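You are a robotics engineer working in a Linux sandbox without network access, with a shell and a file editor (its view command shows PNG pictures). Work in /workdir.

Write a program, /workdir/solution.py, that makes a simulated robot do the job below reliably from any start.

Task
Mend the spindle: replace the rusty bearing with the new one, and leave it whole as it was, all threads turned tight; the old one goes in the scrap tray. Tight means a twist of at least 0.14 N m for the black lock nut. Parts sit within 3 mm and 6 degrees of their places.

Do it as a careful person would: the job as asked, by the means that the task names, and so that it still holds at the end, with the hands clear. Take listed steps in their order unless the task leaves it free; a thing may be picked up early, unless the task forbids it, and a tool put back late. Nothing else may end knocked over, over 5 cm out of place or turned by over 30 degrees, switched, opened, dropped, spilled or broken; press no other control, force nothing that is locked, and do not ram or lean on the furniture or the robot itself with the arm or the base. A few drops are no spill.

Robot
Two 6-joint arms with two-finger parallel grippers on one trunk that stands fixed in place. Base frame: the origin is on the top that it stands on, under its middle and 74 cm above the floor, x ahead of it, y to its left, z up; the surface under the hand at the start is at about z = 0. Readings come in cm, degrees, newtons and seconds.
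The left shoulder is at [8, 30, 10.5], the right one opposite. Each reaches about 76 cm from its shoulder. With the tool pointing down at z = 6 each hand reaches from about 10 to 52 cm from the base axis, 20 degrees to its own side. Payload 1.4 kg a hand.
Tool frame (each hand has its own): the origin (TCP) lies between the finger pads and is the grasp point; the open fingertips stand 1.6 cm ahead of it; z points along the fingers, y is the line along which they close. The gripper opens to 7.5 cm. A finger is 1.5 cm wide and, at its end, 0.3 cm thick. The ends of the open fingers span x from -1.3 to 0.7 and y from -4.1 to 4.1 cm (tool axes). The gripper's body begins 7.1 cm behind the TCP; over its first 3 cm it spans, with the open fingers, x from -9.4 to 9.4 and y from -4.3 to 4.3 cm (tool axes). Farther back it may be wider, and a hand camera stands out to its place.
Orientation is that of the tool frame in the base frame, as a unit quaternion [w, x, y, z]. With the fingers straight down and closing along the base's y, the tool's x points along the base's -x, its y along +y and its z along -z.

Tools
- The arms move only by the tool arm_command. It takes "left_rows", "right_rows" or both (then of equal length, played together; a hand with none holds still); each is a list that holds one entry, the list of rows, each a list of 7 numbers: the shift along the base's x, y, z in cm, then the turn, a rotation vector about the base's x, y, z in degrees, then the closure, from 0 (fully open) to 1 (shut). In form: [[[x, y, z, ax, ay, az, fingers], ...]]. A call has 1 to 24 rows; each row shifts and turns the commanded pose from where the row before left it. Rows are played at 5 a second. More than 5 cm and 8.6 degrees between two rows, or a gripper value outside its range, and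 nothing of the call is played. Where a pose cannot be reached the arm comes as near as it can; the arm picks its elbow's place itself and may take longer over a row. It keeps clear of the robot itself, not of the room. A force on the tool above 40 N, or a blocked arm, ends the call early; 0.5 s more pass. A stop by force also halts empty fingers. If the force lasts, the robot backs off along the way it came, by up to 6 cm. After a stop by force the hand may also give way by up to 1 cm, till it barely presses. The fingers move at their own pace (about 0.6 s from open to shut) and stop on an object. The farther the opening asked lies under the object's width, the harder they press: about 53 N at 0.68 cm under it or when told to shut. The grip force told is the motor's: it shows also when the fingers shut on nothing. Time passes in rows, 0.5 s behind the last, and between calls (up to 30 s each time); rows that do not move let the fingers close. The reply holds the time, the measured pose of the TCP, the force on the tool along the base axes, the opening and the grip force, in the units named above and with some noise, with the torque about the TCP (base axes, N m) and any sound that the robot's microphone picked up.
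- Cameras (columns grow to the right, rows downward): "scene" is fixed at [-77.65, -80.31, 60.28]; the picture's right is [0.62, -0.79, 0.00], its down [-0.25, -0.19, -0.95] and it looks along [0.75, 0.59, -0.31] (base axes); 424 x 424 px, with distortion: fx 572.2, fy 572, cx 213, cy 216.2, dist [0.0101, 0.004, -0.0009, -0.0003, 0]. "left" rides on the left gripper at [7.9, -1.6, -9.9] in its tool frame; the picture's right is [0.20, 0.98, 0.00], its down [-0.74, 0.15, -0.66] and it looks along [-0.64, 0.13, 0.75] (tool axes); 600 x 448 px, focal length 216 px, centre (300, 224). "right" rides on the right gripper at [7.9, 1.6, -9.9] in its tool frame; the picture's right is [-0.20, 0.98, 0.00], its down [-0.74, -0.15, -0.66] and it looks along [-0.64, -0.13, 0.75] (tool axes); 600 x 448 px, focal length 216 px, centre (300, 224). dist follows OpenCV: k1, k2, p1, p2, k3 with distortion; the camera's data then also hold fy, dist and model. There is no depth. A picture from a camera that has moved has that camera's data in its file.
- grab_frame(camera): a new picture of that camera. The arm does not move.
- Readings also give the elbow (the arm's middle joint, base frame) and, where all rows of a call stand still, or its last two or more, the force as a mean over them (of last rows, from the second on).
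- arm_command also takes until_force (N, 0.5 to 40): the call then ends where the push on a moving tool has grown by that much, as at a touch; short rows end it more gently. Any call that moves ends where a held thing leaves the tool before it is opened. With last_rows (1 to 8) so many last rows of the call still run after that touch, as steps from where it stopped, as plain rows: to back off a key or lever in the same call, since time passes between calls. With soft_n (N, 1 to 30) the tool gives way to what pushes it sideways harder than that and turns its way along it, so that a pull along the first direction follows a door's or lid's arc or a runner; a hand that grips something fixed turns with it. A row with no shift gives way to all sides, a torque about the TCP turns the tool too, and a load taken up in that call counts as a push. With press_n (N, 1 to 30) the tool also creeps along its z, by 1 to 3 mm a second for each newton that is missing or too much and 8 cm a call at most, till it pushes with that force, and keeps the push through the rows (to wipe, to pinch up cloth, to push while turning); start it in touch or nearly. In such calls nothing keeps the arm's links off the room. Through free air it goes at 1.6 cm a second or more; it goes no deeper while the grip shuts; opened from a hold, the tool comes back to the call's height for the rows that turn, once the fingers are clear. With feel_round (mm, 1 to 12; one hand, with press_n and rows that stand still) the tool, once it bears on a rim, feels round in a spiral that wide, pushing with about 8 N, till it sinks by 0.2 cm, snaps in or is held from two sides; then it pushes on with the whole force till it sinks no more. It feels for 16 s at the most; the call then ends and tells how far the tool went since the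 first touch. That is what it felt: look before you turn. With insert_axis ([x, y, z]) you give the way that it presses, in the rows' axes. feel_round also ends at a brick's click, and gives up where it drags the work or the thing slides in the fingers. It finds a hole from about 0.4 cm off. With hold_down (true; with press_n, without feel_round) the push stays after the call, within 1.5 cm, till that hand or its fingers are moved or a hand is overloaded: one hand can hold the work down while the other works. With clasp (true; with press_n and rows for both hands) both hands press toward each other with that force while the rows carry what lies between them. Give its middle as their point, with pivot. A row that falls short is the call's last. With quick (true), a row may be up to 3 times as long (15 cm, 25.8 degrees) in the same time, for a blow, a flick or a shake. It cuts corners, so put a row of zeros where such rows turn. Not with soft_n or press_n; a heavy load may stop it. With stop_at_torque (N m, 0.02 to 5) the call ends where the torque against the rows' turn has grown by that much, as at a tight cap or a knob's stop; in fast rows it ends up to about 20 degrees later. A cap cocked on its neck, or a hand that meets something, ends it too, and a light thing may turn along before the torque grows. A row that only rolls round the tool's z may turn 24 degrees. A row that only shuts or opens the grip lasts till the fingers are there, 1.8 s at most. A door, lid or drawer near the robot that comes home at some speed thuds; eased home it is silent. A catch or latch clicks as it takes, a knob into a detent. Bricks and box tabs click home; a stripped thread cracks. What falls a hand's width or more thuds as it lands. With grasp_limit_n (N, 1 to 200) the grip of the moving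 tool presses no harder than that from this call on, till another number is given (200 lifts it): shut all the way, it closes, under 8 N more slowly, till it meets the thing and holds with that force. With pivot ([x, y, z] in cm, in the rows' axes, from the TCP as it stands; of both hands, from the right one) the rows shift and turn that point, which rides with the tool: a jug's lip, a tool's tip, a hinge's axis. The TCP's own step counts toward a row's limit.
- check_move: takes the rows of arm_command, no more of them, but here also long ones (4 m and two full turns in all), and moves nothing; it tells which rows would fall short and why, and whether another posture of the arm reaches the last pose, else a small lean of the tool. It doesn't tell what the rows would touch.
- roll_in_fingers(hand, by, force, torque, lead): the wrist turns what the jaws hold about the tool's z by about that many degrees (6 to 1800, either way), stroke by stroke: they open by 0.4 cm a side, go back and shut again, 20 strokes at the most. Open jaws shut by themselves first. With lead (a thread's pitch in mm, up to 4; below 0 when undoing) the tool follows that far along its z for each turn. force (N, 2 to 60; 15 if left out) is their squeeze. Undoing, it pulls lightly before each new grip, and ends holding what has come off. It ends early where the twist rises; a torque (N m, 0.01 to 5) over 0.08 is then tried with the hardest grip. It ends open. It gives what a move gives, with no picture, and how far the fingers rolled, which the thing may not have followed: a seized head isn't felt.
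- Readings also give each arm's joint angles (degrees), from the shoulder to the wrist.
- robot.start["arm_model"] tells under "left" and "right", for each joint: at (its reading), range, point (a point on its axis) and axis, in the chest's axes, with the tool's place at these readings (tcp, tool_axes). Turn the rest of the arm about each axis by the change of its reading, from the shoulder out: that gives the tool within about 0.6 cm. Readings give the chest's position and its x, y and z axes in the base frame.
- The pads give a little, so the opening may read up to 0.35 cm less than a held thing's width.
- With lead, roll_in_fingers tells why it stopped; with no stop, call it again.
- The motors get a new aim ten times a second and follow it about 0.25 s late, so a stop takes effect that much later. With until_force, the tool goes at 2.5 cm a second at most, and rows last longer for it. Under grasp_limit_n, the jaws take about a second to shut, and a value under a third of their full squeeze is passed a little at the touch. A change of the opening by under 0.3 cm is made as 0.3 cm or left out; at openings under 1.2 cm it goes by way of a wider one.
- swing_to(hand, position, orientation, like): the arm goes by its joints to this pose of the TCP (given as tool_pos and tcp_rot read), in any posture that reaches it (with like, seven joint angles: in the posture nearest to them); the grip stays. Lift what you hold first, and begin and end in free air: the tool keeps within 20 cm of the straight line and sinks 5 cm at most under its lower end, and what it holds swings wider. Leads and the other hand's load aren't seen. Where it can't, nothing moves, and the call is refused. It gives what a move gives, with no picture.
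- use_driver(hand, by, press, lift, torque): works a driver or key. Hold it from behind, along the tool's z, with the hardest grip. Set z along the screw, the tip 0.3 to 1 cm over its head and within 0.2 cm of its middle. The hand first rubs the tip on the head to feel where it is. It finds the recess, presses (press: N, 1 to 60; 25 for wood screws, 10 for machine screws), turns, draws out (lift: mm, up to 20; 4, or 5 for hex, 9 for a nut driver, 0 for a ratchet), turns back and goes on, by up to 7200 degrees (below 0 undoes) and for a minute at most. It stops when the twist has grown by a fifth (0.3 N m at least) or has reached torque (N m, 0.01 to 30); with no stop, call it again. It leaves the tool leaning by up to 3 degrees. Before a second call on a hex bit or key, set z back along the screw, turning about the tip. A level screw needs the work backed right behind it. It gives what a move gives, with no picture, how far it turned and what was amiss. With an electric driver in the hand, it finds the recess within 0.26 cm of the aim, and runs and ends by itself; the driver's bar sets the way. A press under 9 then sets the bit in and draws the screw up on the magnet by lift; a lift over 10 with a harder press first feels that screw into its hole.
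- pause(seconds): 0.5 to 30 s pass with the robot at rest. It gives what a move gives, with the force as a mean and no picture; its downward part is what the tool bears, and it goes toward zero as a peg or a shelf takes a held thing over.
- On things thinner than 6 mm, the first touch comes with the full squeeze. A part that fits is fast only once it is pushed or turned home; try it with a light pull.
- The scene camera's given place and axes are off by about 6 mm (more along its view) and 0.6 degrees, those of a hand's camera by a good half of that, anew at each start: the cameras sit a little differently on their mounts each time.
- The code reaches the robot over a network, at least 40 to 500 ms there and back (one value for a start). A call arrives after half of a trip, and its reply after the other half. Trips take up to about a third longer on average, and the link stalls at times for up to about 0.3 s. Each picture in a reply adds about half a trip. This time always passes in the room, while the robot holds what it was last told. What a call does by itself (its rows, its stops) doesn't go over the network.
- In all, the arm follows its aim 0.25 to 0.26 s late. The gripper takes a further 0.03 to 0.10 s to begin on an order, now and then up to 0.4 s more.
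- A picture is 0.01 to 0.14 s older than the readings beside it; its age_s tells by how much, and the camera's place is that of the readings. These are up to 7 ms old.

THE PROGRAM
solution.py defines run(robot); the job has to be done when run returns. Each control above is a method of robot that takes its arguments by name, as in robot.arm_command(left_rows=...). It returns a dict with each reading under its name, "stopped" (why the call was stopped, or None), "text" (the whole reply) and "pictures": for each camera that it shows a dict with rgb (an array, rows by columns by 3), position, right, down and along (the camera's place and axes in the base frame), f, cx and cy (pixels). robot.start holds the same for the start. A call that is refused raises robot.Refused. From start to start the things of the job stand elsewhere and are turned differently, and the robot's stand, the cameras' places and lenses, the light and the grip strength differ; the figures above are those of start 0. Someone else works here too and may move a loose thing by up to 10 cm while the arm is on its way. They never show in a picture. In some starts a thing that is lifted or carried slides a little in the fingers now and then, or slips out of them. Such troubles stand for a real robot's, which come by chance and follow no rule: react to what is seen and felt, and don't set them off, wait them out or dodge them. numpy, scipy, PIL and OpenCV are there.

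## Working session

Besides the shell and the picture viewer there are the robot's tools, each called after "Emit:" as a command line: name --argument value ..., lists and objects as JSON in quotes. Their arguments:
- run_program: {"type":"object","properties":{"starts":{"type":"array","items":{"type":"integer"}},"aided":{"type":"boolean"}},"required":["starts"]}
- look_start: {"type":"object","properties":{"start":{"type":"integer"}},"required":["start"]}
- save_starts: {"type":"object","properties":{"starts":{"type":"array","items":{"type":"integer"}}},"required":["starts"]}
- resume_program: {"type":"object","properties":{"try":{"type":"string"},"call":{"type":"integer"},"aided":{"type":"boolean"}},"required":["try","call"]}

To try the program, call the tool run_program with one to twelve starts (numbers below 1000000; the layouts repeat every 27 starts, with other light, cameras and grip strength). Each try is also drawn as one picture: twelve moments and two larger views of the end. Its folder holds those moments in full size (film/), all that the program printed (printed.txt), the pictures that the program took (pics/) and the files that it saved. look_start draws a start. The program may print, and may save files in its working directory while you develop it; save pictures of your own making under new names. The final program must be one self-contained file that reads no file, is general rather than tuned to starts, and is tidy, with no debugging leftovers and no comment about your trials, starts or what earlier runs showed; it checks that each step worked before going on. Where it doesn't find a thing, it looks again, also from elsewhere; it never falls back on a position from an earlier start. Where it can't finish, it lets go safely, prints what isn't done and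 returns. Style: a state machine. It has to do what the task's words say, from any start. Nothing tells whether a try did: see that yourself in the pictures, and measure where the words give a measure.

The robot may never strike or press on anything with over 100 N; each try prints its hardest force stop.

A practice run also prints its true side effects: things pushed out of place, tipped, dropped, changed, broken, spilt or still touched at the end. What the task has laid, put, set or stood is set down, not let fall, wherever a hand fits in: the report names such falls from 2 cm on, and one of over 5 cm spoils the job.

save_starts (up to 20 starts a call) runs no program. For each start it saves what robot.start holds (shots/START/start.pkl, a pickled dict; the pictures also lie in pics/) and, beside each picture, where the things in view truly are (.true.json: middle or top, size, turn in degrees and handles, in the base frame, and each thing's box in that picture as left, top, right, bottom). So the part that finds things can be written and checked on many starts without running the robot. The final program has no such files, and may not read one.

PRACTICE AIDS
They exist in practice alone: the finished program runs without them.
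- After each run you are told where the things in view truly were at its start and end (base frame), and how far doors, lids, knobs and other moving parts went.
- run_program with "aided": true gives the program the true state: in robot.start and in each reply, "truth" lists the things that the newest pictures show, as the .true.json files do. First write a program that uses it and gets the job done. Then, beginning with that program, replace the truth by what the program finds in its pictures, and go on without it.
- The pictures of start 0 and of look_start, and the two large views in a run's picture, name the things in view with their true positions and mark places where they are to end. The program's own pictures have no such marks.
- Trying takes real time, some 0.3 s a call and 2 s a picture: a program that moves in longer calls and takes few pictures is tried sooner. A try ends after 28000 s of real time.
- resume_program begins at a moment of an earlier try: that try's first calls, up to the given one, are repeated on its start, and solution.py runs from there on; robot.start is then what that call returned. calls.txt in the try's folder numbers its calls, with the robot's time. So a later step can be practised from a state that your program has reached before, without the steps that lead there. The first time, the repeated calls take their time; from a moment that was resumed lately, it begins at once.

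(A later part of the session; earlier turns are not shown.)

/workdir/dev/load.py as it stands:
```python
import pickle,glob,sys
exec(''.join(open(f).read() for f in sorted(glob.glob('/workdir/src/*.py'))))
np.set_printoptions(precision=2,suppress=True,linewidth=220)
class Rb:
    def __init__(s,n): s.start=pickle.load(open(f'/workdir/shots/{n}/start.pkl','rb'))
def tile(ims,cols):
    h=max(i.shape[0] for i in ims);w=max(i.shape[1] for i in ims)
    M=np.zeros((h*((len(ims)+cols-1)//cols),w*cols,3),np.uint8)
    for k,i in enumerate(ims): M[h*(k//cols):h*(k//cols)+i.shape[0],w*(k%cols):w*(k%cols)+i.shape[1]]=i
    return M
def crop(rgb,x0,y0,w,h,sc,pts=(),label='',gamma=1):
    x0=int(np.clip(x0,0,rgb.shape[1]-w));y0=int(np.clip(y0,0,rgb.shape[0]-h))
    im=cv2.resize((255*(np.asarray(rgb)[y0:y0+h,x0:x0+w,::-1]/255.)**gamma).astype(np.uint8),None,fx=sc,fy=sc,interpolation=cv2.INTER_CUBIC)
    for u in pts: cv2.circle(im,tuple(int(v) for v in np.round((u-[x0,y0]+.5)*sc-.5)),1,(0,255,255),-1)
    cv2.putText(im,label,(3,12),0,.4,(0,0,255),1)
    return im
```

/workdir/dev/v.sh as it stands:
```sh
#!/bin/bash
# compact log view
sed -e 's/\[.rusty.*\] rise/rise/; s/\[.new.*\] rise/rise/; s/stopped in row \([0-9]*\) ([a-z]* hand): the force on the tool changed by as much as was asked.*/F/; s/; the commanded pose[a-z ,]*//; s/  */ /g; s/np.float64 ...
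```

```bash
cd /workdir; cat src/c_vision.py
```

```text
# ------------------------------------------------------------------------------------ vision

class Picture:
    """A camera's picture with what the fits need of it. Points are given in the camera's frame."""

    def __init__(self, data):
        self.f, self.centre = data["f"], np.array([data["cx"], data["cy"]], float)
        rgb = np.ascontiguousarray(data["rgb"])
        if data.get("dist") is not None:
            lens = np.array([[self.f, 0, data["cx"]], [0, data.get("fy", self.f), data["cy"]], [0, 0, 1.]])
            ideal = np.array([[self.f, 0, data["cx"]], [0, self.f, data["cy"]], [0, 0, 1.]])
            rgb = cv2.undistort(rgb, lens, np.array(data["dist"], float), None, ideal)
        self.rgb = rgb.astype(np.float32)
        self.size = np.array(rgb.shape[1::-1])
        axes = np.array([data["right"], data["down"], data["along"]], float).T
        self.told_pose = Pose(data["position"], Rotation.from_matrix(axes).as_matrix())
        smooth = cv2.GaussianBlur(self.rgb, (0, 0), 0.6)
        green = smooth[..., 1] - (smooth[..., 0] + smooth[..., 2]) / 2
        self.channels = np.dstack([0.58 * smooth, 1.5 * green]).astype(np.float32)
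        self.bench = self.bench_likeness()

    def bench_likeness(self):
        """From 1 where the bench's green shows, lit or shaded, to 0 elsewhere."""
        smooth = cv2.GaussianBlur(self.rgb, (0, 0), 1.0) + 8
        chroma = np.log(smooth[..., 1:2] / smooth[..., [0, 2]])
        sample = chroma[::4, ::4].reshape(-1, 2)
        sample = sample[(sample[:, 0] > .18) & (sample[:, 1] > 0) & (sample[:, 1] < sample[:, 0] + .05)]
        if len(sample) < 100:
            return np.zeros(chroma.shape[:2], np.float32)
        green = np.median(sample, 0)
        distance = np.linalg.norm(chroma - green, axis=2) / np.linalg.norm(green)
        return np.clip((.75 - distance) / .5, 0, 1).astype(np.float32)

    def project(self, points):
        return self.f * points[..., :2] / np.maximum(points[..., 2:], 1e-3) + self.centre

    def rays(self, pixels):
        flat = (np.asarray(pixels, float) - self.centre) / self.f
        return np.concatenate([flat, np.ones_like(flat[..., :1])], -1)

    def inside(self, pixels, border=3):
        return ((pixels > border) & (pixels < self.size - 1 - border)).all(-1)

    @staticmethod
    def sample(image, pixels):
        pixels = pixels.astype(np.float32)
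        return cv2.remap(image, pixels[..., 0], pixels[..., 1], cv2.INTER_CUBIC, borderMode=cv2.BORDER_REPLICATE)

    def nearest_edges(self, pixels, normals, reach):
        """How far along each normal the likeliest colour edge lies, and how clear it is."""
        steps = np.arange(-max(2, 2.5 * reach) - .5, max(2, 2.5 * reach) + .51, .25)
        lines = pixels[:, None] + steps[None, :, None] * normals[:, None]
        along = (normals[:, ::-1] * [1, -1])[:, None]
        profile = sum(self.sample(self.channels, lines + k * along) for k in (-.8, 0, .8)) / 3
        slope, steps = np.linalg.norm(profile[:, 4:] - profile[:, :-4], axis=2), steps[2:-2]
        left, middle, right = slope[:, :-2], slope[:, 1:-1], slope[:, 2:]
        peaks = np.where((middle >= left) & (middle > right), middle, 0)
        best = np.arange(len(pixels)), (np.sqrt(peaks) * np.exp(-.5 * (steps[1:-1] / reach) ** 2)).argmax(1)
        bend = np.minimum(left[best] - 2 * middle[best] + right[best], -1e-6)
        offset = steps[1:-1][best[1]] + .25 * np.clip(.5 * (left[best] - right[best]) / bend, -1, 1)
        return offset, np.where(peaks[best] > 3, np.minimum(peaks[best], 20) / 20, 0)

    def nearest_outline(self, pixels, normals, reach):
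        """The same for the place where the bench begins, going outward along each normal."""
        steps = np.arange(-2 * reach - 3, 2 * reach + 3.1, .5)
        total = np.cumsum(self.sample(self.bench, pixels[:, None] + steps[None, :, None] * normals[:, None]), 1)
        rise, steps = (total[:, 12:] - 2 * total[:, 6:-6] + total[:, :-12]) / 6, steps[6:-6] + .25
        best = (rise * np.exp(-.25 * (steps / reach) ** 2)).argmax(1)
        return steps[best], np.clip(rise[np.arange(len(best)), best], 0, 1) ** 2


Fit = namedtuple("Fit", "x covariance support count")


def fit_edges(picture, solid, place, x, covariance, outline=(), edges=(), hidden=None, begin=None):
    """Adjusts x, of which the given value and covariance are the prior, till the solid matches the picture.

    place(x) is the solid's pose in the camera's frame; hidden(points) tells which points of that frame
    are covered. The outline against the bench is matched first, then all edges, each within the
    listed reaches in pixels. The fit's support is the share of edge points that were found.
    """
    prior, firmness = np.array(x, float), np.linalg.inv(covariance)
    x = prior if begin is None else np.array(begin, float)
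    support, count = 0., 0
    for is_outline, reach in [(True, r) for r in outline] + [(False, r) for r in edges]:
        pose = place(x)
        eye = pose.inverse().p
        points, directions = solid.edges(eye)
        across = unit(np.cross(directions, points - eye))
        usable = picture.inside(picture.project(pose.apply(points)))
        if hidden:
            usable &= ~hidden(pose.apply(points))
        if is_outline:
            plus, minus = (solid.blocks(eye + 4 * (points + side * across - eye), eye, 0) for side in (.15, -.15))
            across[plus] *= -1
            usable &= plus != minus
        points, directions, across = points[usable], directions[usable], across[usable]
        count = len(points)
        if count < 12:
            return Fit(prior, covariance, 0., count)
        pixels = picture.project(pose.apply(points))
        normals = unit(picture.project(pose.apply(points + .01 * directions)) - pixels)[:, ::-1] * [-1, 1]
        outward = ((picture.project(pose.apply(points + .01 * across)) - pixels) * normals).sum(1)
        normals *= np.where(outward < 0, -1, 1)[:, None]
        offset, clarity = (picture.nearest_outline if is_outline else picture.nearest_edges)(pixels, normals, reach)
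        targets = pixels + offset[:, None] * normals
        misses = lambda v: ((picture.project(place(v).apply(points)) - targets) * normals).sum(1)
        J, start, scale = jacobian(misses, x), misses(x), 0.4 * reach
        step = np.zeros(len(x))
        for _ in range(6):
            weight = clarity / (1 + ((start + J @ step) / scale) ** 2) / (2.5 * scale) ** 2
            total = J.T @ (J * weight[:, None]) + firmness
            step = -np.linalg.solve(total, J.T @ (weight * start) + firmness @ (x - prior))
        x = x + step
        support = np.mean((np.abs(start + J @ step) < (1.5 if is_outline else .6)) & (clarity > .1))
    return Fit(x, np.linalg.inv(total), support, count)


class View(Picture):
    """A hand camera's picture, with where the camera stood and what the hand hid of it."""

    def __init__(self, data, camera, mount, width, load=None):
        super().__init__(data)
        self.camera, self.mount, self.fingers, self.load = camera, mount, Fingers(width), load

    def behind_fingers(self, points):
        return self.fingers.blocks(self.mount.apply(points), self.mount.p)

    def behind_hand(self, points):
        hidden = self.behind_fingers(points)
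        if self.load:
            hidden |= passes(*self.load, .25, self.mount.apply(points), self.mount.p)
        return hidden

    @cached_property
    def uncovered(self):
        """1 at the pixels that the hand leaves free, else 0."""
        columns, rows = (np.arange(2, size, 4) for size in self.size)
        free = ~self.behind_hand(40 * self.rays(lattice(columns, rows))).reshape(len(columns), len(rows)).T
        free = cv2.erode(free.astype(np.uint8), np.ones((3, 3)))
        return cv2.resize(free, tuple(map(int, self.size)), interpolation=cv2.INTER_NEAREST)

    @cached_property
    def balanced(self):
        """The picture's colours as they would be in the usual light."""
        bench = self.rgb[self.bench > .9]
        return self.rgb * (COLOURS["bench"] / np.median(bench, 0) if len(bench) > 500 else 1)

    @cached_property
    def red(self):
        """1 at the pixels that have the tray's colour, else 0."""
        return (self.balanced[..., 0] > 1.3 * self.balanced[..., 1:].max(2) + 10).astype(np.float32)

    @cached_property
    def grain(self):
        """The direction of the edge at each pixel, as a doubled angle's cosine and sine."""
        x, y = (cv2.Sobel(self.channels, cv2.CV_32F, *order, ksize=3) / 8 for order in ((1, 0), (0, 1)))
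        xx, yy, xy = (cv2.GaussianBlur(v.sum(2), (0, 0), .7) for v in (x * x, y * y, x * y))
        return np.dstack([xx - yy, 2 * xy]) / (xx + yy + 9)[..., None]

    def evidence(self, points, likeness):
        """From 1 to -1: whether these points of the base frame look like something. 0 where they are unseen."""
        seen = np.pad((2 * likeness - 1) * self.uncovered, 1)
        pixels = np.clip(np.rint(self.project(self.camera.inverse().apply(points))) + 1, 0, self.size + 1).astype(int)
        return seen[pixels[..., 1], pixels[..., 0]]

    def likely_places(self, inside, likeness, outside, ground, cell, yaws=(0,), count=3):
        """Places (x, y, yaw) of a thing whose likeness shows at the points inside, with ground at those outside."""
        steps = within(1.8 * self.camera.p[2], cell)
        places = lattice(steps, steps, [0]) + at_height(self.camera.p, 0)
        places = places[self.evidence(places + inside.mean(0), np.ones_like(likeness)) > 0]
        scores = np.array([sum(weight * self.evidence(places[:, None] + points @ turn(UP * yaw).T, image).mean(1)
                               for points, image, weight in ((inside, likeness, 1), (outside, ground, 1.5)))
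                           for yaw in yaws])
        best_yaws, scores, found = np.array(yaws)[scores.argmax(0)], scores.max(0), []
        while len(found) < count and len(places) and scores.max() > .6:
            best = scores.argmax()
            found.append(np.r_[places[best, :2], best_yaws[best]])
            scores[span(places, places[best]) < 4 * cell] = 0
        return found

    def rate(self, solid, frame, centres, hidden):
        """How well the picture's edges run along a solid's, for each of some nearby places of it.

        frame is the pose, in the camera's frame, of the axes that the solid and its centres are given in.
        """
        centres = frame.apply(centres)
        middle = centres.mean(0)
        points, directions = (v @ frame.R.T for v in solid.edges(-frame.R.T @ middle))
        shown = ~hidden(points + middle) & self.inside(self.project(points + middle))
        if shown.mean() < .3:
            return np.zeros(len(centres))
        points, directions = points[shown], directions[shown]
        x, y = unit(self.project(middle + points + .01 * directions) - self.project(middle + points)).T
        pixels = self.project(centres[:, None] + points).astype(np.float32)
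        grain = cv2.remap(self.grain, pixels[..., 0], pixels[..., 1], cv2.INTER_LINEAR)
        return (grain * np.c_[y * y - x * x, -2 * x * y]).sum(2).mean(1)

    def has_colour(self, part, pose):
        """Whether the top face of a part with its middle at a pose would have the part's colour."""
        points = (self.camera.inverse() @ pose).apply(circle_edge(0, 0, part.height / 2, np.mean(part.band), 36)[0])
        pixels = self.project(points[~self.behind_hand(points)])
        if self.inside(pixels).sum() < 6:
            return False
        seen = np.median(self.sample(self.balanced.astype(np.float32), pixels[self.inside(pixels)][None])[0], 0)
        ratios = {name: np.log((seen.clip(0) + 15) / np.add(colour, 15)) for name, colour in COLOURS.items()}
        misses = {name: np.hypot(np.linalg.norm(r - r.mean()), .3 * r.mean()) for name, r in ratios.items()}
        return misses[part.colour] < min(misses.values()) + .12

    def ground(self, part):
        """From 1 to 0: where the picture shows what this part may lie on."""
        return np.maximum(self.bench, self.red) if part is RUSTY else self.bench

    def match_flat(self, part, point, reach, heights=within(.6, .3), least=.48):
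        """The pose of a part that lies flat with its middle near a point, or None."""
        solid, frame = part_solid(part), self.camera.inverse()
        middles = point + lattice(within(reach, .12), within(reach, .12), heights)
        scores = self.rate(solid, frame, middles, self.behind_hand)
        best = middles[scores.argmax()]
        if scores.max() < least:
            return None
        fit = fit_edges(self, solid, lambda x: frame @ Pose(x), at_height(best, point[2]),
                        np.diag([1, 1, .3]) ** 2, (), (1.5, 1.2, 1, 1), self.behind_hand, best)
        return Pose(fit.x) if fit.support > .36 and self.has_colour(part, Pose(fit.x)) else None

    def match_tilted(self, part, middle, tilt):
        """The support for a part with its middle near a point and with about this tilt, and its pose."""
        solid, frame, shifts = part_solid(part), self.camera.inverse(), lattice(within(1.8, .2), within(1.8, .2), [0])
        poses = [Pose(middle, turn(UP * way) @ turn([0, tilt, 0])) for way in range(0, 360, 15 if tilt else 360)]
        poses = [pose for pose in poses if pose.R[:, 2] @ unit(self.camera.p - middle) > .25]
        scores = np.array([self.rate(solid, frame @ pose, shifts @ pose.R, self.behind_hand) for pose in poses])
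        if scores.max(initial=0) < .45:
            return 0, Pose(middle)
        pose, shift = poses[scores.argmax() // len(shifts)], shifts[scores.argmax() % len(shifts)]
        moved = lambda x: pose.plus(np.r_[shift + x[:3], pose.R[:, :2] @ x[3:]])
        fit = fit_edges(self, solid, lambda x: frame @ moved(x), np.zeros(5), np.diag([.3, .3, .3, 8, 8]) ** 2,
                        (), (2, 1.5, 1.2, 1, 1), self.behind_hand)
        return fit.support * self.has_colour(part, moved(fit.x)), moved(fit.x)

    def match_askew(self, part, point):
        """The pose of a part seen near a point, if it is clearly askew, else None."""
        matches = [self.match_tilted(part, along_sight(self.camera.p, point, resting_height(part, tilt) + rise), tilt)
                   for tilt, rise in ((0, 0), (0, 1.2), (15, 0), (30, 0), (50, 0), (90, 0))]
        support, pose = max(matches, key=lambda match: match[0] - .1 * is_askew(part, match[1]))
        self.best = support
        return pose if support > .62 and is_askew(part, pose) else None

    def part_matches(self, part):
        """The poses at which something like a part lies anywhere in the picture."""
        face = circle_edge(0, 0, part.height, np.mean(part.band), 12)[0]
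        around, ground = circle_edge(0, 0, part.height / 2, part.radius + 1.3, 16)[0], self.ground(part)
        for place in self.likely_places(face, 1 - ground, around, ground, .5, count=16):
            middle = at_height(place, part.height / 2)
            apart = self.evidence(circle_edge(*middle, part.radius + 2, 32)[0], ground).mean() > .1
            pose = apart and self.match_askew(part, middle) or self.match_flat(part, middle, 1.2, within(.9, .3), .62)
            if pose:
                yield pose

    def spindle_places(self):
        """Places (x, y, yaw) where the spindle may stand."""
        inside, outside = spindle_probes()
        return self.likely_places(inside, 1 - self.bench, outside, self.bench, 1., range(-90, 90, 15))

    def fit_spindle(self, solid, place, prior, rough):
        """Fits the spindle, whose pose in the camera's frame is place(x). A rough prior is tried at many points."""
        def best_fit(begins, outline, edges):
            fits = (fit_edges(self, solid, place, np.zeros(6), prior, outline, edges, self.behind_hand, begin)
                    for begin in begins)
            return max(fits, key=lambda fit: fit.support)

        if not rough:
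            return best_fit([np.zeros(6)], (5, 3, 2), (1.5, 1.2, 1, 1))
        draw = np.random.default_rng(0).multivariate_normal
        guesses = draw(np.zeros(6), prior, 4000)
        poses = [self.camera @ place(guess) for guess in guesses]
        inside, outside = (self.evidence([pose.apply(points) for pose in poses], self.bench).mean(1)
                           for points in spindle_probes())
        likeliest = guesses[np.argsort(inside - outside)[:5]]
        fit = best_fit([np.zeros(6), *likeliest], (16, 12, 12, 8, 6, 4, 3, 2), (1.5, 1.2))
        return best_fit([fit.x, *draw(fit.x, 200 * fit.covariance, 12)], (), (2, 1.5, 1.5, 1.2, 1, 1))

    def is_in_tray(self, place):
        """Whether the tray shows all round the rusty bearing, were it to lie at a place."""
        ring = circle_edge(*place[:2], TRAY_FLOOR + RUSTY.height / 2, RUSTY.radius + 1.1, 40)[0]
        evidence = self.evidence(ring, self.red)
        return evidence.sum() > max(5, .45 * np.abs(evidence).sum())

    def find_tray(self):
        """The pose of the red tray, if it stands near, or None."""
        inside = lattice(*np.outer(TRAY[:2] - 1, np.linspace(-1, 1, 5)), [2])
        outside = lattice(*np.outer(TRAY[:2] + 2.5, np.linspace(-1, 1, 5)), [1.5])
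        outside = outside[(np.abs(outside[:, :2]) > TRAY[:2]).any(1)]
        pose_of = lambda x: Pose([x[0], x[1], x[3]], turn(UP * x[2]))
        best, found = .72, None
        for place in self.likely_places(inside, self.red, outside, self.bench, 1., range(-90, 90, 15)):
            fit = fit_edges(self, Solid([], TRAY), lambda x: self.camera.inverse() @ pose_of(x), np.r_[place, 0],
                            np.diag([2, 2, 12, .6]) ** 2, (16, 12, 8, 6, 4, 4), (), self.behind_hand)
            red = self.evidence(pose_of(fit.x).apply(inside), self.red).mean() > .62
            if fit.support > best and red and abs(fit.x[3]) < 1.8 and span(fit.x, self.camera.p) < 30:
                best, found = fit.support, pose_of(fit.x)
        return found
```

```bash
cd /workdir; dev/v.sh runs/045_start15/log.txt | grep -v "spindle\|frame keys\|settle\|shaft\|slide" | sed 's/ lag \[[^]]*\]//; s/np.float32//g; s/ F \[[^]]*\]//; s/ cpu.*//' | cut -c1-170 | tail -60; cat dev/vw.py
```

```text
== take_off call 123 t 281.1 left rise 0.00 load None
 grip thrust collar dw -0.20 [0.23 0. 1.6] pitch 25.3
 held 131 True rate 0.75 sup 0.76/70 [-0.01 0. 0.1 -1.96] p [0.2 0. 1.51] pitch 23.3 load-S [-0.06 0.09 17.08] w 3.00/49 true [14. -4.9 17.] tilt 0
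== park call 131 t 295.2 left rise 0.00 load thrust collar
 plan (array([31. , 31.5, 0.]), (0.0)) call 132
 STOP 133 None ['heard: thud']
 DROP 133 ('park', 'thrust collar') 2 23 load [11.99 2.84 17.32] w 4.09/0
 LANDED thrust collar [13.2, 11.0, 0.4] 0 S [13.7 -5.13]
!!! park: dropped
== recover call 136 t 300.5 left rise 0.00 load thrust collar
 spans thrust collar 4.09
== find_part call 138 t 304.7 left rise 0.00 load None
 match 143 thrust collar [12.82 11.14 -0.01] from [13.08 10.87 0.4] rate 0.91 sup 0.88/88 true [13.2 11. 0.] tilt 0
 is_new True thrust collar [12.82 11.14 0.39] ((1.0), (152.0))
== pick call 143 t 313.3 left rise 0.00 load None
 plan (12, (-60.0)) call 145
 match 147 thrust collar None from [12.82 11.14 0.39] rate 0.86 sup 0.34/88 true [13.2 11. 0.] tilt 0
!!! pick: the thrust collar is not where it was
== recover call 147 t 321.4 left rise 0.00 load None
== find_part call 149 t 325.2 left rise 0.00 load None
 match 151 thrust collar [12.78 11.17 0.01] from [13.04 11.66 0.4] rate 0.83 sup 0.76/88 true [13.2 11. 0.] tilt 0
 is_new True thrust collar [12.78 11.17 0.41] ((1.0), (175.0))
== pick call 151 t 326.9 left rise 0.00 load None
 plan (25, (-60.0)) call 153
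 match 155 thrust collar None from [12.78 11.17 0.41] rate 0.82 sup 0.49/87 true [13.2 11. 0.] tilt 0
!!! pick: the thrust collar is not where it was
== recover call 155 t 334.8 left rise 0.00 load None
== find_part call 157 t 338.8 left rise 0.00 load None
 match 159 thrust collar [12.81 11.11 -0.04] from [12.83 11.42 0.4] rate 0.75 sup 0.69/88 true [13.2 11. 0.] tilt 0
 is_new True thrust collar [12.81 11.11 0.36] ((1.0), (191.0))
== pick call 159 t 340.4 left rise 0.00 load None
 plan (25, (-60.0)) call 161
 match 163 thrust collar None from [12.81 11.11 0.36] rate 0.83 sup 0.46/87 true [13.2 11. 0.] tilt 0
!!! pick: the thrust collar is not where it was
== recover call 163 t 348.6 left rise 0.00 load None
== find_part call 165 t 352.6 left rise 0.00 load None
 match 167 thrust collar [12.78 11.09 -0.05] from [12.86 11.38 0.4] rate 0.75 sup 0.74/88 true [13.2 11. 0.] tilt 0
 is_new True thrust collar [12.78 11.09 0.35] ((1.0), (190.0))
== pick call 167 t 354.2 left rise 0.00 load None
 plan (25, (-60.0)) call 169
 match 171 thrust collar None from [12.78 11.09 0.35] rate 0.83 sup 0.45/87 true [13.2 11. 0.] tilt 0
!!! pick: the thrust collar is not where it was
== recover call 171 t 362.3 left rise 0.00 load None
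== find_part call 173 t 366.1 left rise 0.00 load None
 match 175 thrust collar [12.78 11.1 -0.02] from [12.77 11.57 0.4] rate 0.76 sup 0.72/88 true [13.2 11. 0.] tilt 0
 is_new True thrust collar [12.78 11.1 0.38] ((1.0), (196.0))
== pick call 175 t 367.8 left rise 0.00 load None
 plan (25, (-60.0)) call 177
 match 179 thrust collar None from [12.78 11.1 0.38] rate 0.83 sup 0.43/88 true [13.2 11. 0.] tilt 0
!!! pick: the thrust collar is not where it was
== recover call 179 t 375.6 left rise 0.00 load None
== find_part call 181 t 379.5 left rise 0.00 load None
 match 183 thrust collar [12.78 11.09 -0.03] from [12.85 11.49 0.4] rate 0.76 sup 0.75/88 true [13.2 11. 0.] tilt 0
 is_new True thrust collar [12.78 11.09 0.37] ((1.0), (192.0))
== pick call 183 t 381.1 left rise 0.00 load None
 plan (25, (-60.0)) call 185
 match 187 thrust collar None from [12.78 11.09 0.37] rate 0.83 sup 0.45/87 true [13.2 11. 0.] tilt 0
!!! pick: the thrust collar is not where it was
== give_up call 187 t 389.0 left rise 0.00 load None
END call 188 t 395.2 pics 52
exec(open('/workdir/dev/load.py').read())
def views(d):
    out=[]
    with open(f'/workdir/runs/{d}/views.pkl','rb') as f:
        while True:
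            try: e=pickle.load(f)
            except EOFError: break
            e['pic']['rgb']=cv2.imdecode(e['pic']['rgb'],1);out.append(e)
    return out
PARTS={p.name:p for p in MENDED+[RUSTY]}
def mkview(e):
    load=e['load'] and Load(PARTS[e['load'][0]],Pose(*e['load'][1:]))
    return View(e['pic'],Pose(*e['cam']),Pose(*e['mount']),e['w'],load)
if __name__=='__main__' and len(sys.argv)>2:
    vs=views(sys.argv[1]);ns=[int(a) for a in sys.argv[2:]]
    cv2.imwrite('/tmp/v.png',tile([crop(e['pic']['rgb'],0,0,600,448,1,label='%d %s %s'%(e['n'],e['hand'],e['state'])) for e in vs if e['n'] in ns],2 if len(ns)<5 else 3))
```

```bash
cd /workdir; python3 dev/vw.py 045_start15 147 151 155 163; cat src/b_shapes.py | head -120
```

```text
# ------------------------------------------------------------------------------------ shapes

# seat: the height of its underside on the spindle. band: the radii between which its top face has its colour.
# gap: how far above its underside the fingertips hold it.
Part = namedtuple("Part", "name radius height seat bore colour band gap")
RUSTY = Part("rusty bearing", 2.35, 1.4, 7.2, 1.02, "black", (1.42, 1.98), .5)
NEW = Part("new bearing", 2.35, 1.4, 7.2, 1.02, "blue", (1.42, 1.98), .45)
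SLEEVE = Part("spacer sleeve", 1.5, 1.4, 8.6, 1.04, "grey", (1.1, 1.45), .25)
RED = Part("red bearing", 2.1, 1.2, 10.0, 1.02, "red", (1.42, 1.73), .15)
FLINGER = Part("flinger ring", 2.5, 0.9, 11.2, 1.04, "black", (1.1, 2.45), .1)
PULLEY = Part("toothed pulley", 2.3, 1.6, 12.1, 1.04, "grey", (1.1, 2.25), .55)
COLLAR = Part("thrust collar", 1.6, 0.8, 13.7, 1.04, "brass", (1.1, 1.55), .15)
NUT = Part("lock nut", 1.88, 1.2, 14.6, 0.84, "black", (0.9, 1.8), .15)
MENDED = [NEW, SLEEVE, RED, FLINGER, PULLEY, COLLAR, NUT]
COLOURS = dict(bench=(78, 110, 100), blue=(29, 70, 140), red=(115, 32, 28), brass=(130, 115, 68),
               black=(32, 34, 37), grey=(98, 110, 118))
SHAFT_STEP, SHAFT_TOP = 14.4, 16.0
THREAD_PITCH, THREAD_LENGTH = .15, .9
PLATE = np.array([5.2, 6.24, 1.07])              # half length, half width and height
TRAY, TRAY_FLOOR = np.array([5.5, 7., 3.]), .4

# Corners of one finger in the tool frame, y counted outward from its pad.
FINGER = dict(far_tip=(-.64, -.04, 1.41), tip=(.52, 0, 1.56), outer_tip=(.54, .26, 1.61), knee=(.54, .74, -1.13),
              shoulder=(.54, 2.32, -4.91), far_root=(-4.95, .2, -3.23))


def slab(p, d, low, high):
    """Where the lines p + t d lie between low and high."""
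    d = np.where(np.abs(d) < 1e-9, 1e-9, d)
    a, b = (low - p) / d, (high - p) / d
    return np.minimum(a, b), np.maximum(a, b)


def circle_edge(x, y, z, radius, count):
    a = np.linspace(0, 2 * np.pi, count, endpoint=False)
    return (np.c_[x + radius * np.cos(a), y + radius * np.sin(a), 0 * a + z],
            np.c_[-np.sin(a), np.cos(a), 0 * a])


def line_edge(a, b, count, inset=0.1):
    a, b = np.array(a, float), np.array(b, float)
    return a + np.linspace(inset, 1 - inset, count)[:, None] * (b - a), np.tile(unit(b - a), (count, 1))


def joined(edges):
    return np.vstack([e[0] for e in edges]), np.vstack([e[1] for e in edges])


class Solid:
    """Upright cylinders (x, y, radius, foot, top), perhaps on a plate, with circles on top faces."""

    def __init__(self, cylinders, plate=None, circles=()):
        self.cylinders, self.plate, self.circles = cylinders, plate, circles

    def edges(self, eye):
        """Points on the edges that can be seen from eye, and the edges' directions."""
        edges = [circle_edge(0, 0, z, radius, int(12 + 16 * radius)) for radius, z in self.circles]
        for x, y, radius, foot, top in self.cylinders:
            edges += [circle_edge(x, y, z, radius, int(6 + 20 * radius)) for z in (foot, top)]
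            toward = np.arctan2(eye[1] - y, eye[0] - x)
            aside = np.arccos(min(1, radius / np.hypot(eye[0] - x, eye[1] - y)))
            for a in (toward - aside, toward + aside):
                u, v = x + radius * np.cos(a), y + radius * np.sin(a)
                edges.append(line_edge([u, v, foot], [u, v, top], int(1 + 2.5 * (top - foot)), 0.2))
        if self.plate is not None:
            corners = self.plate * np.array([[1, 1, 1], [-1, 1, 1], [-1, -1, 1], [1, -1, 1]])
            for a, b in zip(corners, np.roll(corners, 1, 0)):
                edges += [line_edge(a, b, 30, .04), line_edge(a * [1, 1, 0], b * [1, 1, 0], 30, .04),
                          line_edge(a, a * [1, 1, 0], 3, .25)]
        points, directions = joined(edges)
        seen = ~self.blocks(points, eye)
        return points[seen], directions[seen]

    def blocks(self, points, eye, skin=0.03):
        """Which of the sight lines from eye to the points pass through the solid."""
        d, blocked = eye - points, np.zeros(len(points), bool)
        for x, y, radius, foot, top in self.cylinders:
            low, high = slab(points[:, 2], d[:, 2], foot + skin, top - skin)
            q = points[:, :2] - [x, y]
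            a, b = (d[:, :2] ** 2).sum(1) + 1e-9, (q * d[:, :2]).sum(1)
            square = b * b - a * ((q ** 2).sum(1) - (radius - skin) ** 2)
            root = np.sqrt(np.maximum(square, 0))
            blocked |= (square > 0) & (np.maximum(low, (-b - root) / a).clip(0)
                                       < np.minimum(high, (root - b) / a).clip(None, 1))
        if self.plate is not None:
            low, high = slab(points, d, self.plate * [-1, -1, 0] + skin, self.plate - skin)
            blocked |= low.max(1).clip(0) < high.min(1).clip(None, 1)
        return blocked


def spindle_solid(stack, rise=0):
    """The spindle with some parts on it, the last of them by rise above its seat."""
    cylinders = [(0, 0, 3.4, PLATE[2], 4.23), (0, 0, 2.5, 4.87, 5.76), (0, 0, 1.3, 5.76, 7.2)]
    cylinders += [(x, y, .45, PLATE[2], 1.47) for x in (-4.26, 4.26) for y in (-5.26, 5.26)]
    level = cylinders[2][4]
    for part in stack:
        foot = part.seat + (rise if part is stack[-1] else 0)
        level = foot + part.height
        cylinders.append((0, 0, part.radius, foot, level))
    if level < SHAFT_STEP:
        cylinders.append((0, 0, 1.0, level, SHAFT_STEP))
    if level > 15:
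        return Solid(cylinders, PLATE, [(stack[-1].bore, level + .01)])
    return Solid(cylinders + [(0, 0, 0.8, max(level, SHAFT_STEP), SHAFT_TOP)], PLATE)


def spindle_probes():
    """Points well inside the spindle, and points a little outside it."""
    inside = np.vstack([lattice(*np.outer(PLATE[:2] - 1, [-1, 0, 1]), [1]), lattice([0], [0], range(3, 15))])
    rim = lattice(*np.outer(PLATE[:2] + 1.3, [-1, -.5, 0, .5, 1]), [.5])
    rim = rim[(np.abs(rim[:, :2]) > PLATE[:2]).any(1)]
    return inside, np.vstack([rim] + [circle_edge(0, 0, z, 4.5, 8)[0] for z in (9, 12)])


def part_solid(part):
    """A part about its own middle."""
    half = part.height / 2
    seal = [(radius, half) for radius in part.band] if part.band[0] > part.bore + .2 else []
```

View /tmp/v.png

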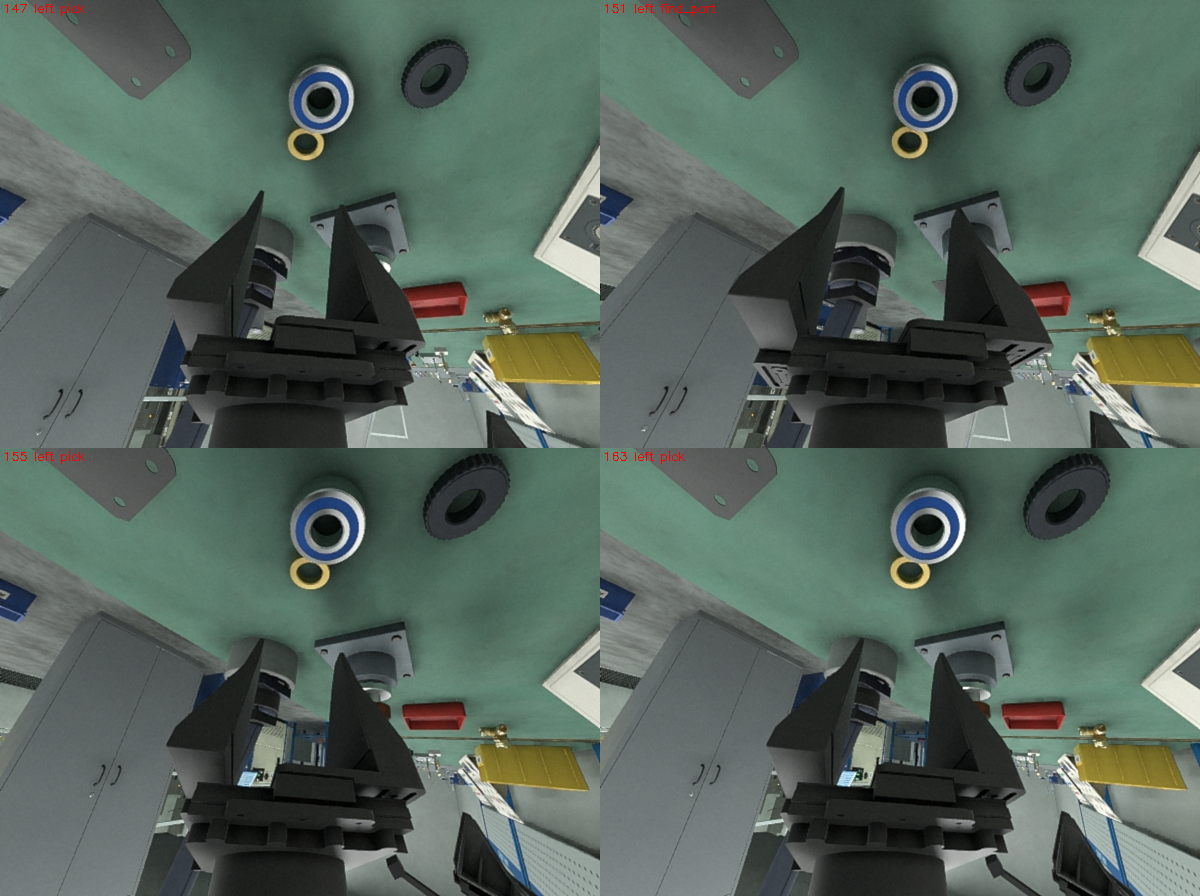

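```bash
cd /workdir; cat dev/load.py | head -30; dev/v.sh runs/045_start4/log.txt | grep -v "spindle\|frame keys\|settle\|shaft\|slide" | sed 's/ lag \[[^]]*\]//; s/np.float32//g; s/ F \[[^]]*\]//; s/ cpu.*//' | cut -c1-170 | tail -70 | head -42
```

```text
import pickle,glob,sys
exec(''.join(open(f).read() for f in sorted(glob.glob('/workdir/src/*.py'))))
np.set_printoptions(precision=2,suppress=True,linewidth=220)
class Rb:
    def __init__(s,n): s.start=pickle.load(open(f'/workdir/shots/{n}/start.pkl','rb'))
def tile(ims,cols):
    h=max(i.shape[0] for i in ims);w=max(i.shape[1] for i in ims)
    M=np.zeros((h*((len(ims)+cols-1)//cols),w*cols,3),np.uint8)
    for k,i in enumerate(ims): M[h*(k//cols):h*(k//cols)+i.shape[0],w*(k%cols):w*(k%cols)+i.shape[1]]=i
    return M
def crop(rgb,x0,y0,w,h,sc,pts=(),label='',gamma=1):
    x0=int(np.clip(x0,0,rgb.shape[1]-w));y0=int(np.clip(y0,0,rgb.shape[0]-h))
    im=cv2.resize((255*(np.asarray(rgb)[y0:y0+h,x0:x0+w,::-1]/255.)**gamma).astype(np.uint8),None,fx=sc,fy=sc,interpolation=cv2.INTER_CUBIC)
    for u in pts: cv2.circle(im,tuple(int(v) for v in np.round((u-[x0,y0]+.5)*sc-.5)),1,(0,255,255),-1)
    cv2.putText(im,label,(3,12),0,.4,(0,0,255),1)
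    return im
 DROP 773 ('put_on', 'lock nut') 12 13 load-S [0.11 0.17 17.45] w 4.68/0
 LANDED lock nut [16.4, 0.1, 0.6] 0 S [14.51 -9.96]
!!! put_on: dropped
== recover call 776 t 1353.6 left rise 0.00 load lock nut
 spans lock nut 4.68
== find_part call 778 t 1357.0 left rise 0.00 load None
 match 783 lock nut [16.43 -0.24 -0.17] from [15.71 -0.03 0.6] rate 0.72 sup 0.87/63 true [16.4 0.1 0.] tilt 0
 is_new True lock nut [16.43 -0.24 0.43] ((1.0), (73.0))
== pick call 783 t 1364.2 left rise 0.00 load None
 plan (-24, (30.0)) call 785
 match 788 lock nut [16.61 0.05 0.21] from [16.43 -0.24 0.43] rate 0.77 sup 0.80/94 true [16.4 0.1 0.] tilt 0
 match 790 lock nut [16.49 0.05 0.6] from [16.61 0.05 0.81] rate 0.76 sup 0.81/91 true [16.4 0.1 0.] tilt 0
 grip lock nut dw -0.09 [-0.28 -0. 1.2] pitch -24.1
 held 797 True rate 0.74 sup 0.80/82 [0.12 -0.02 -0.08 0.07] p [-0.43 -0.02 1.22] pitch -24.0 load [16.32 0.48 2.57] w 3.67/51 true [16.3 0.4 2.] tilt 3
== park call 797 t 1386.3 right rise 0.00 load lock nut
 plan (array([7.5, -60. , 0.]), (-0.0)) call 798
 held 801 True rate 0.84 sup 0.84/82 [0.02 -0.01 -0.08 -0.09] p [-0.48 -0.02 1.29] pitch -24.1 load [7.49 -60.45 7.9] w 3.67/51 true [6.3 -60.4 7.1] tilt 12
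 release load [7.56 -60.23 0.92] w 3.67/51 lag6 -0.8 Tz -0.01
 match 810 lock nut [7.5 -60.14 0.99] from [7.56 -60.23 1.52] rate 0.82 sup 0.68/93 true [6.7 -60.1 0.] tilt 0
== pick call 810 t 1413.6 right rise 0.00 load None
 plan (25, (-0.0)) call 811
 match 813 lock nut None from [7.5 -60.14 1.59] rate 0.84 sup 0.71/95 true [6.7 -60.1 0.] tilt 0
!!! pick: the lock nut is not where it was
== recover call 813 t 1416.5 right rise 0.00 load None
== find_part call 815 t 1420.0 right rise 0.00 load None
 match 817 lock nut [7.4 -60.79 0.34] from [7.2 -61.33 0.6] rate 0.83 sup 0.64/95 true [6.7 -60.1 0.] tilt 0
 is_new True lock nut [7.4 -60.79 0.94] ((1.0), (323.0))
== pick call 817 t 1421.4 right rise 0.00 load None
 plan (25, (-0.0)) call 818
 match 820 lock nut [7.41 -60.65 0.56] from [7.4 -60.79 0.94] rate 0.83 sup 0.60/95 true [6.7 -60.1 0.] tilt 0
 match 822 lock nut None from [7.41 -60.65 1.16] rate 0.83 sup 0.62/95 true [6.7 -60.1 0.] tilt 0
!!! pick: the lock nut is not where it was
== recover call 822 t 1425.6 right rise 0.00 load None
== find_part call 824 t 1428.9 right rise 0.00 load None
 match 826 lock nut [7.31 -60.76 0.28] from [7.27 -61.07 0.6] rate 0.84 sup 0.68/96 true [6.7 -60.1 0.] tilt 0
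 is_new True lock nut [7.31 -60.76 0.88] ((1.0), (322.0))
== pick call 826 t 1430.6 right rise 0.00 load None
 plan (25, (-0.0)) call 827
 match 829 lock nut [7.4 -60.64 0.56] from [7.31 -60.76 0.88] rate 0.84 sup 0.62/95 true [6.7 -60.1 0.] tilt 0
 match 831 lock nut None from [7.4 -60.64 1.16] rate 0.82 sup 0.65/96 true [6.7 -60.1 0.] tilt 0
!!! pick: the lock nut is not where it was
== recover call 831 t 1434.7 right rise 0.00 load None
```

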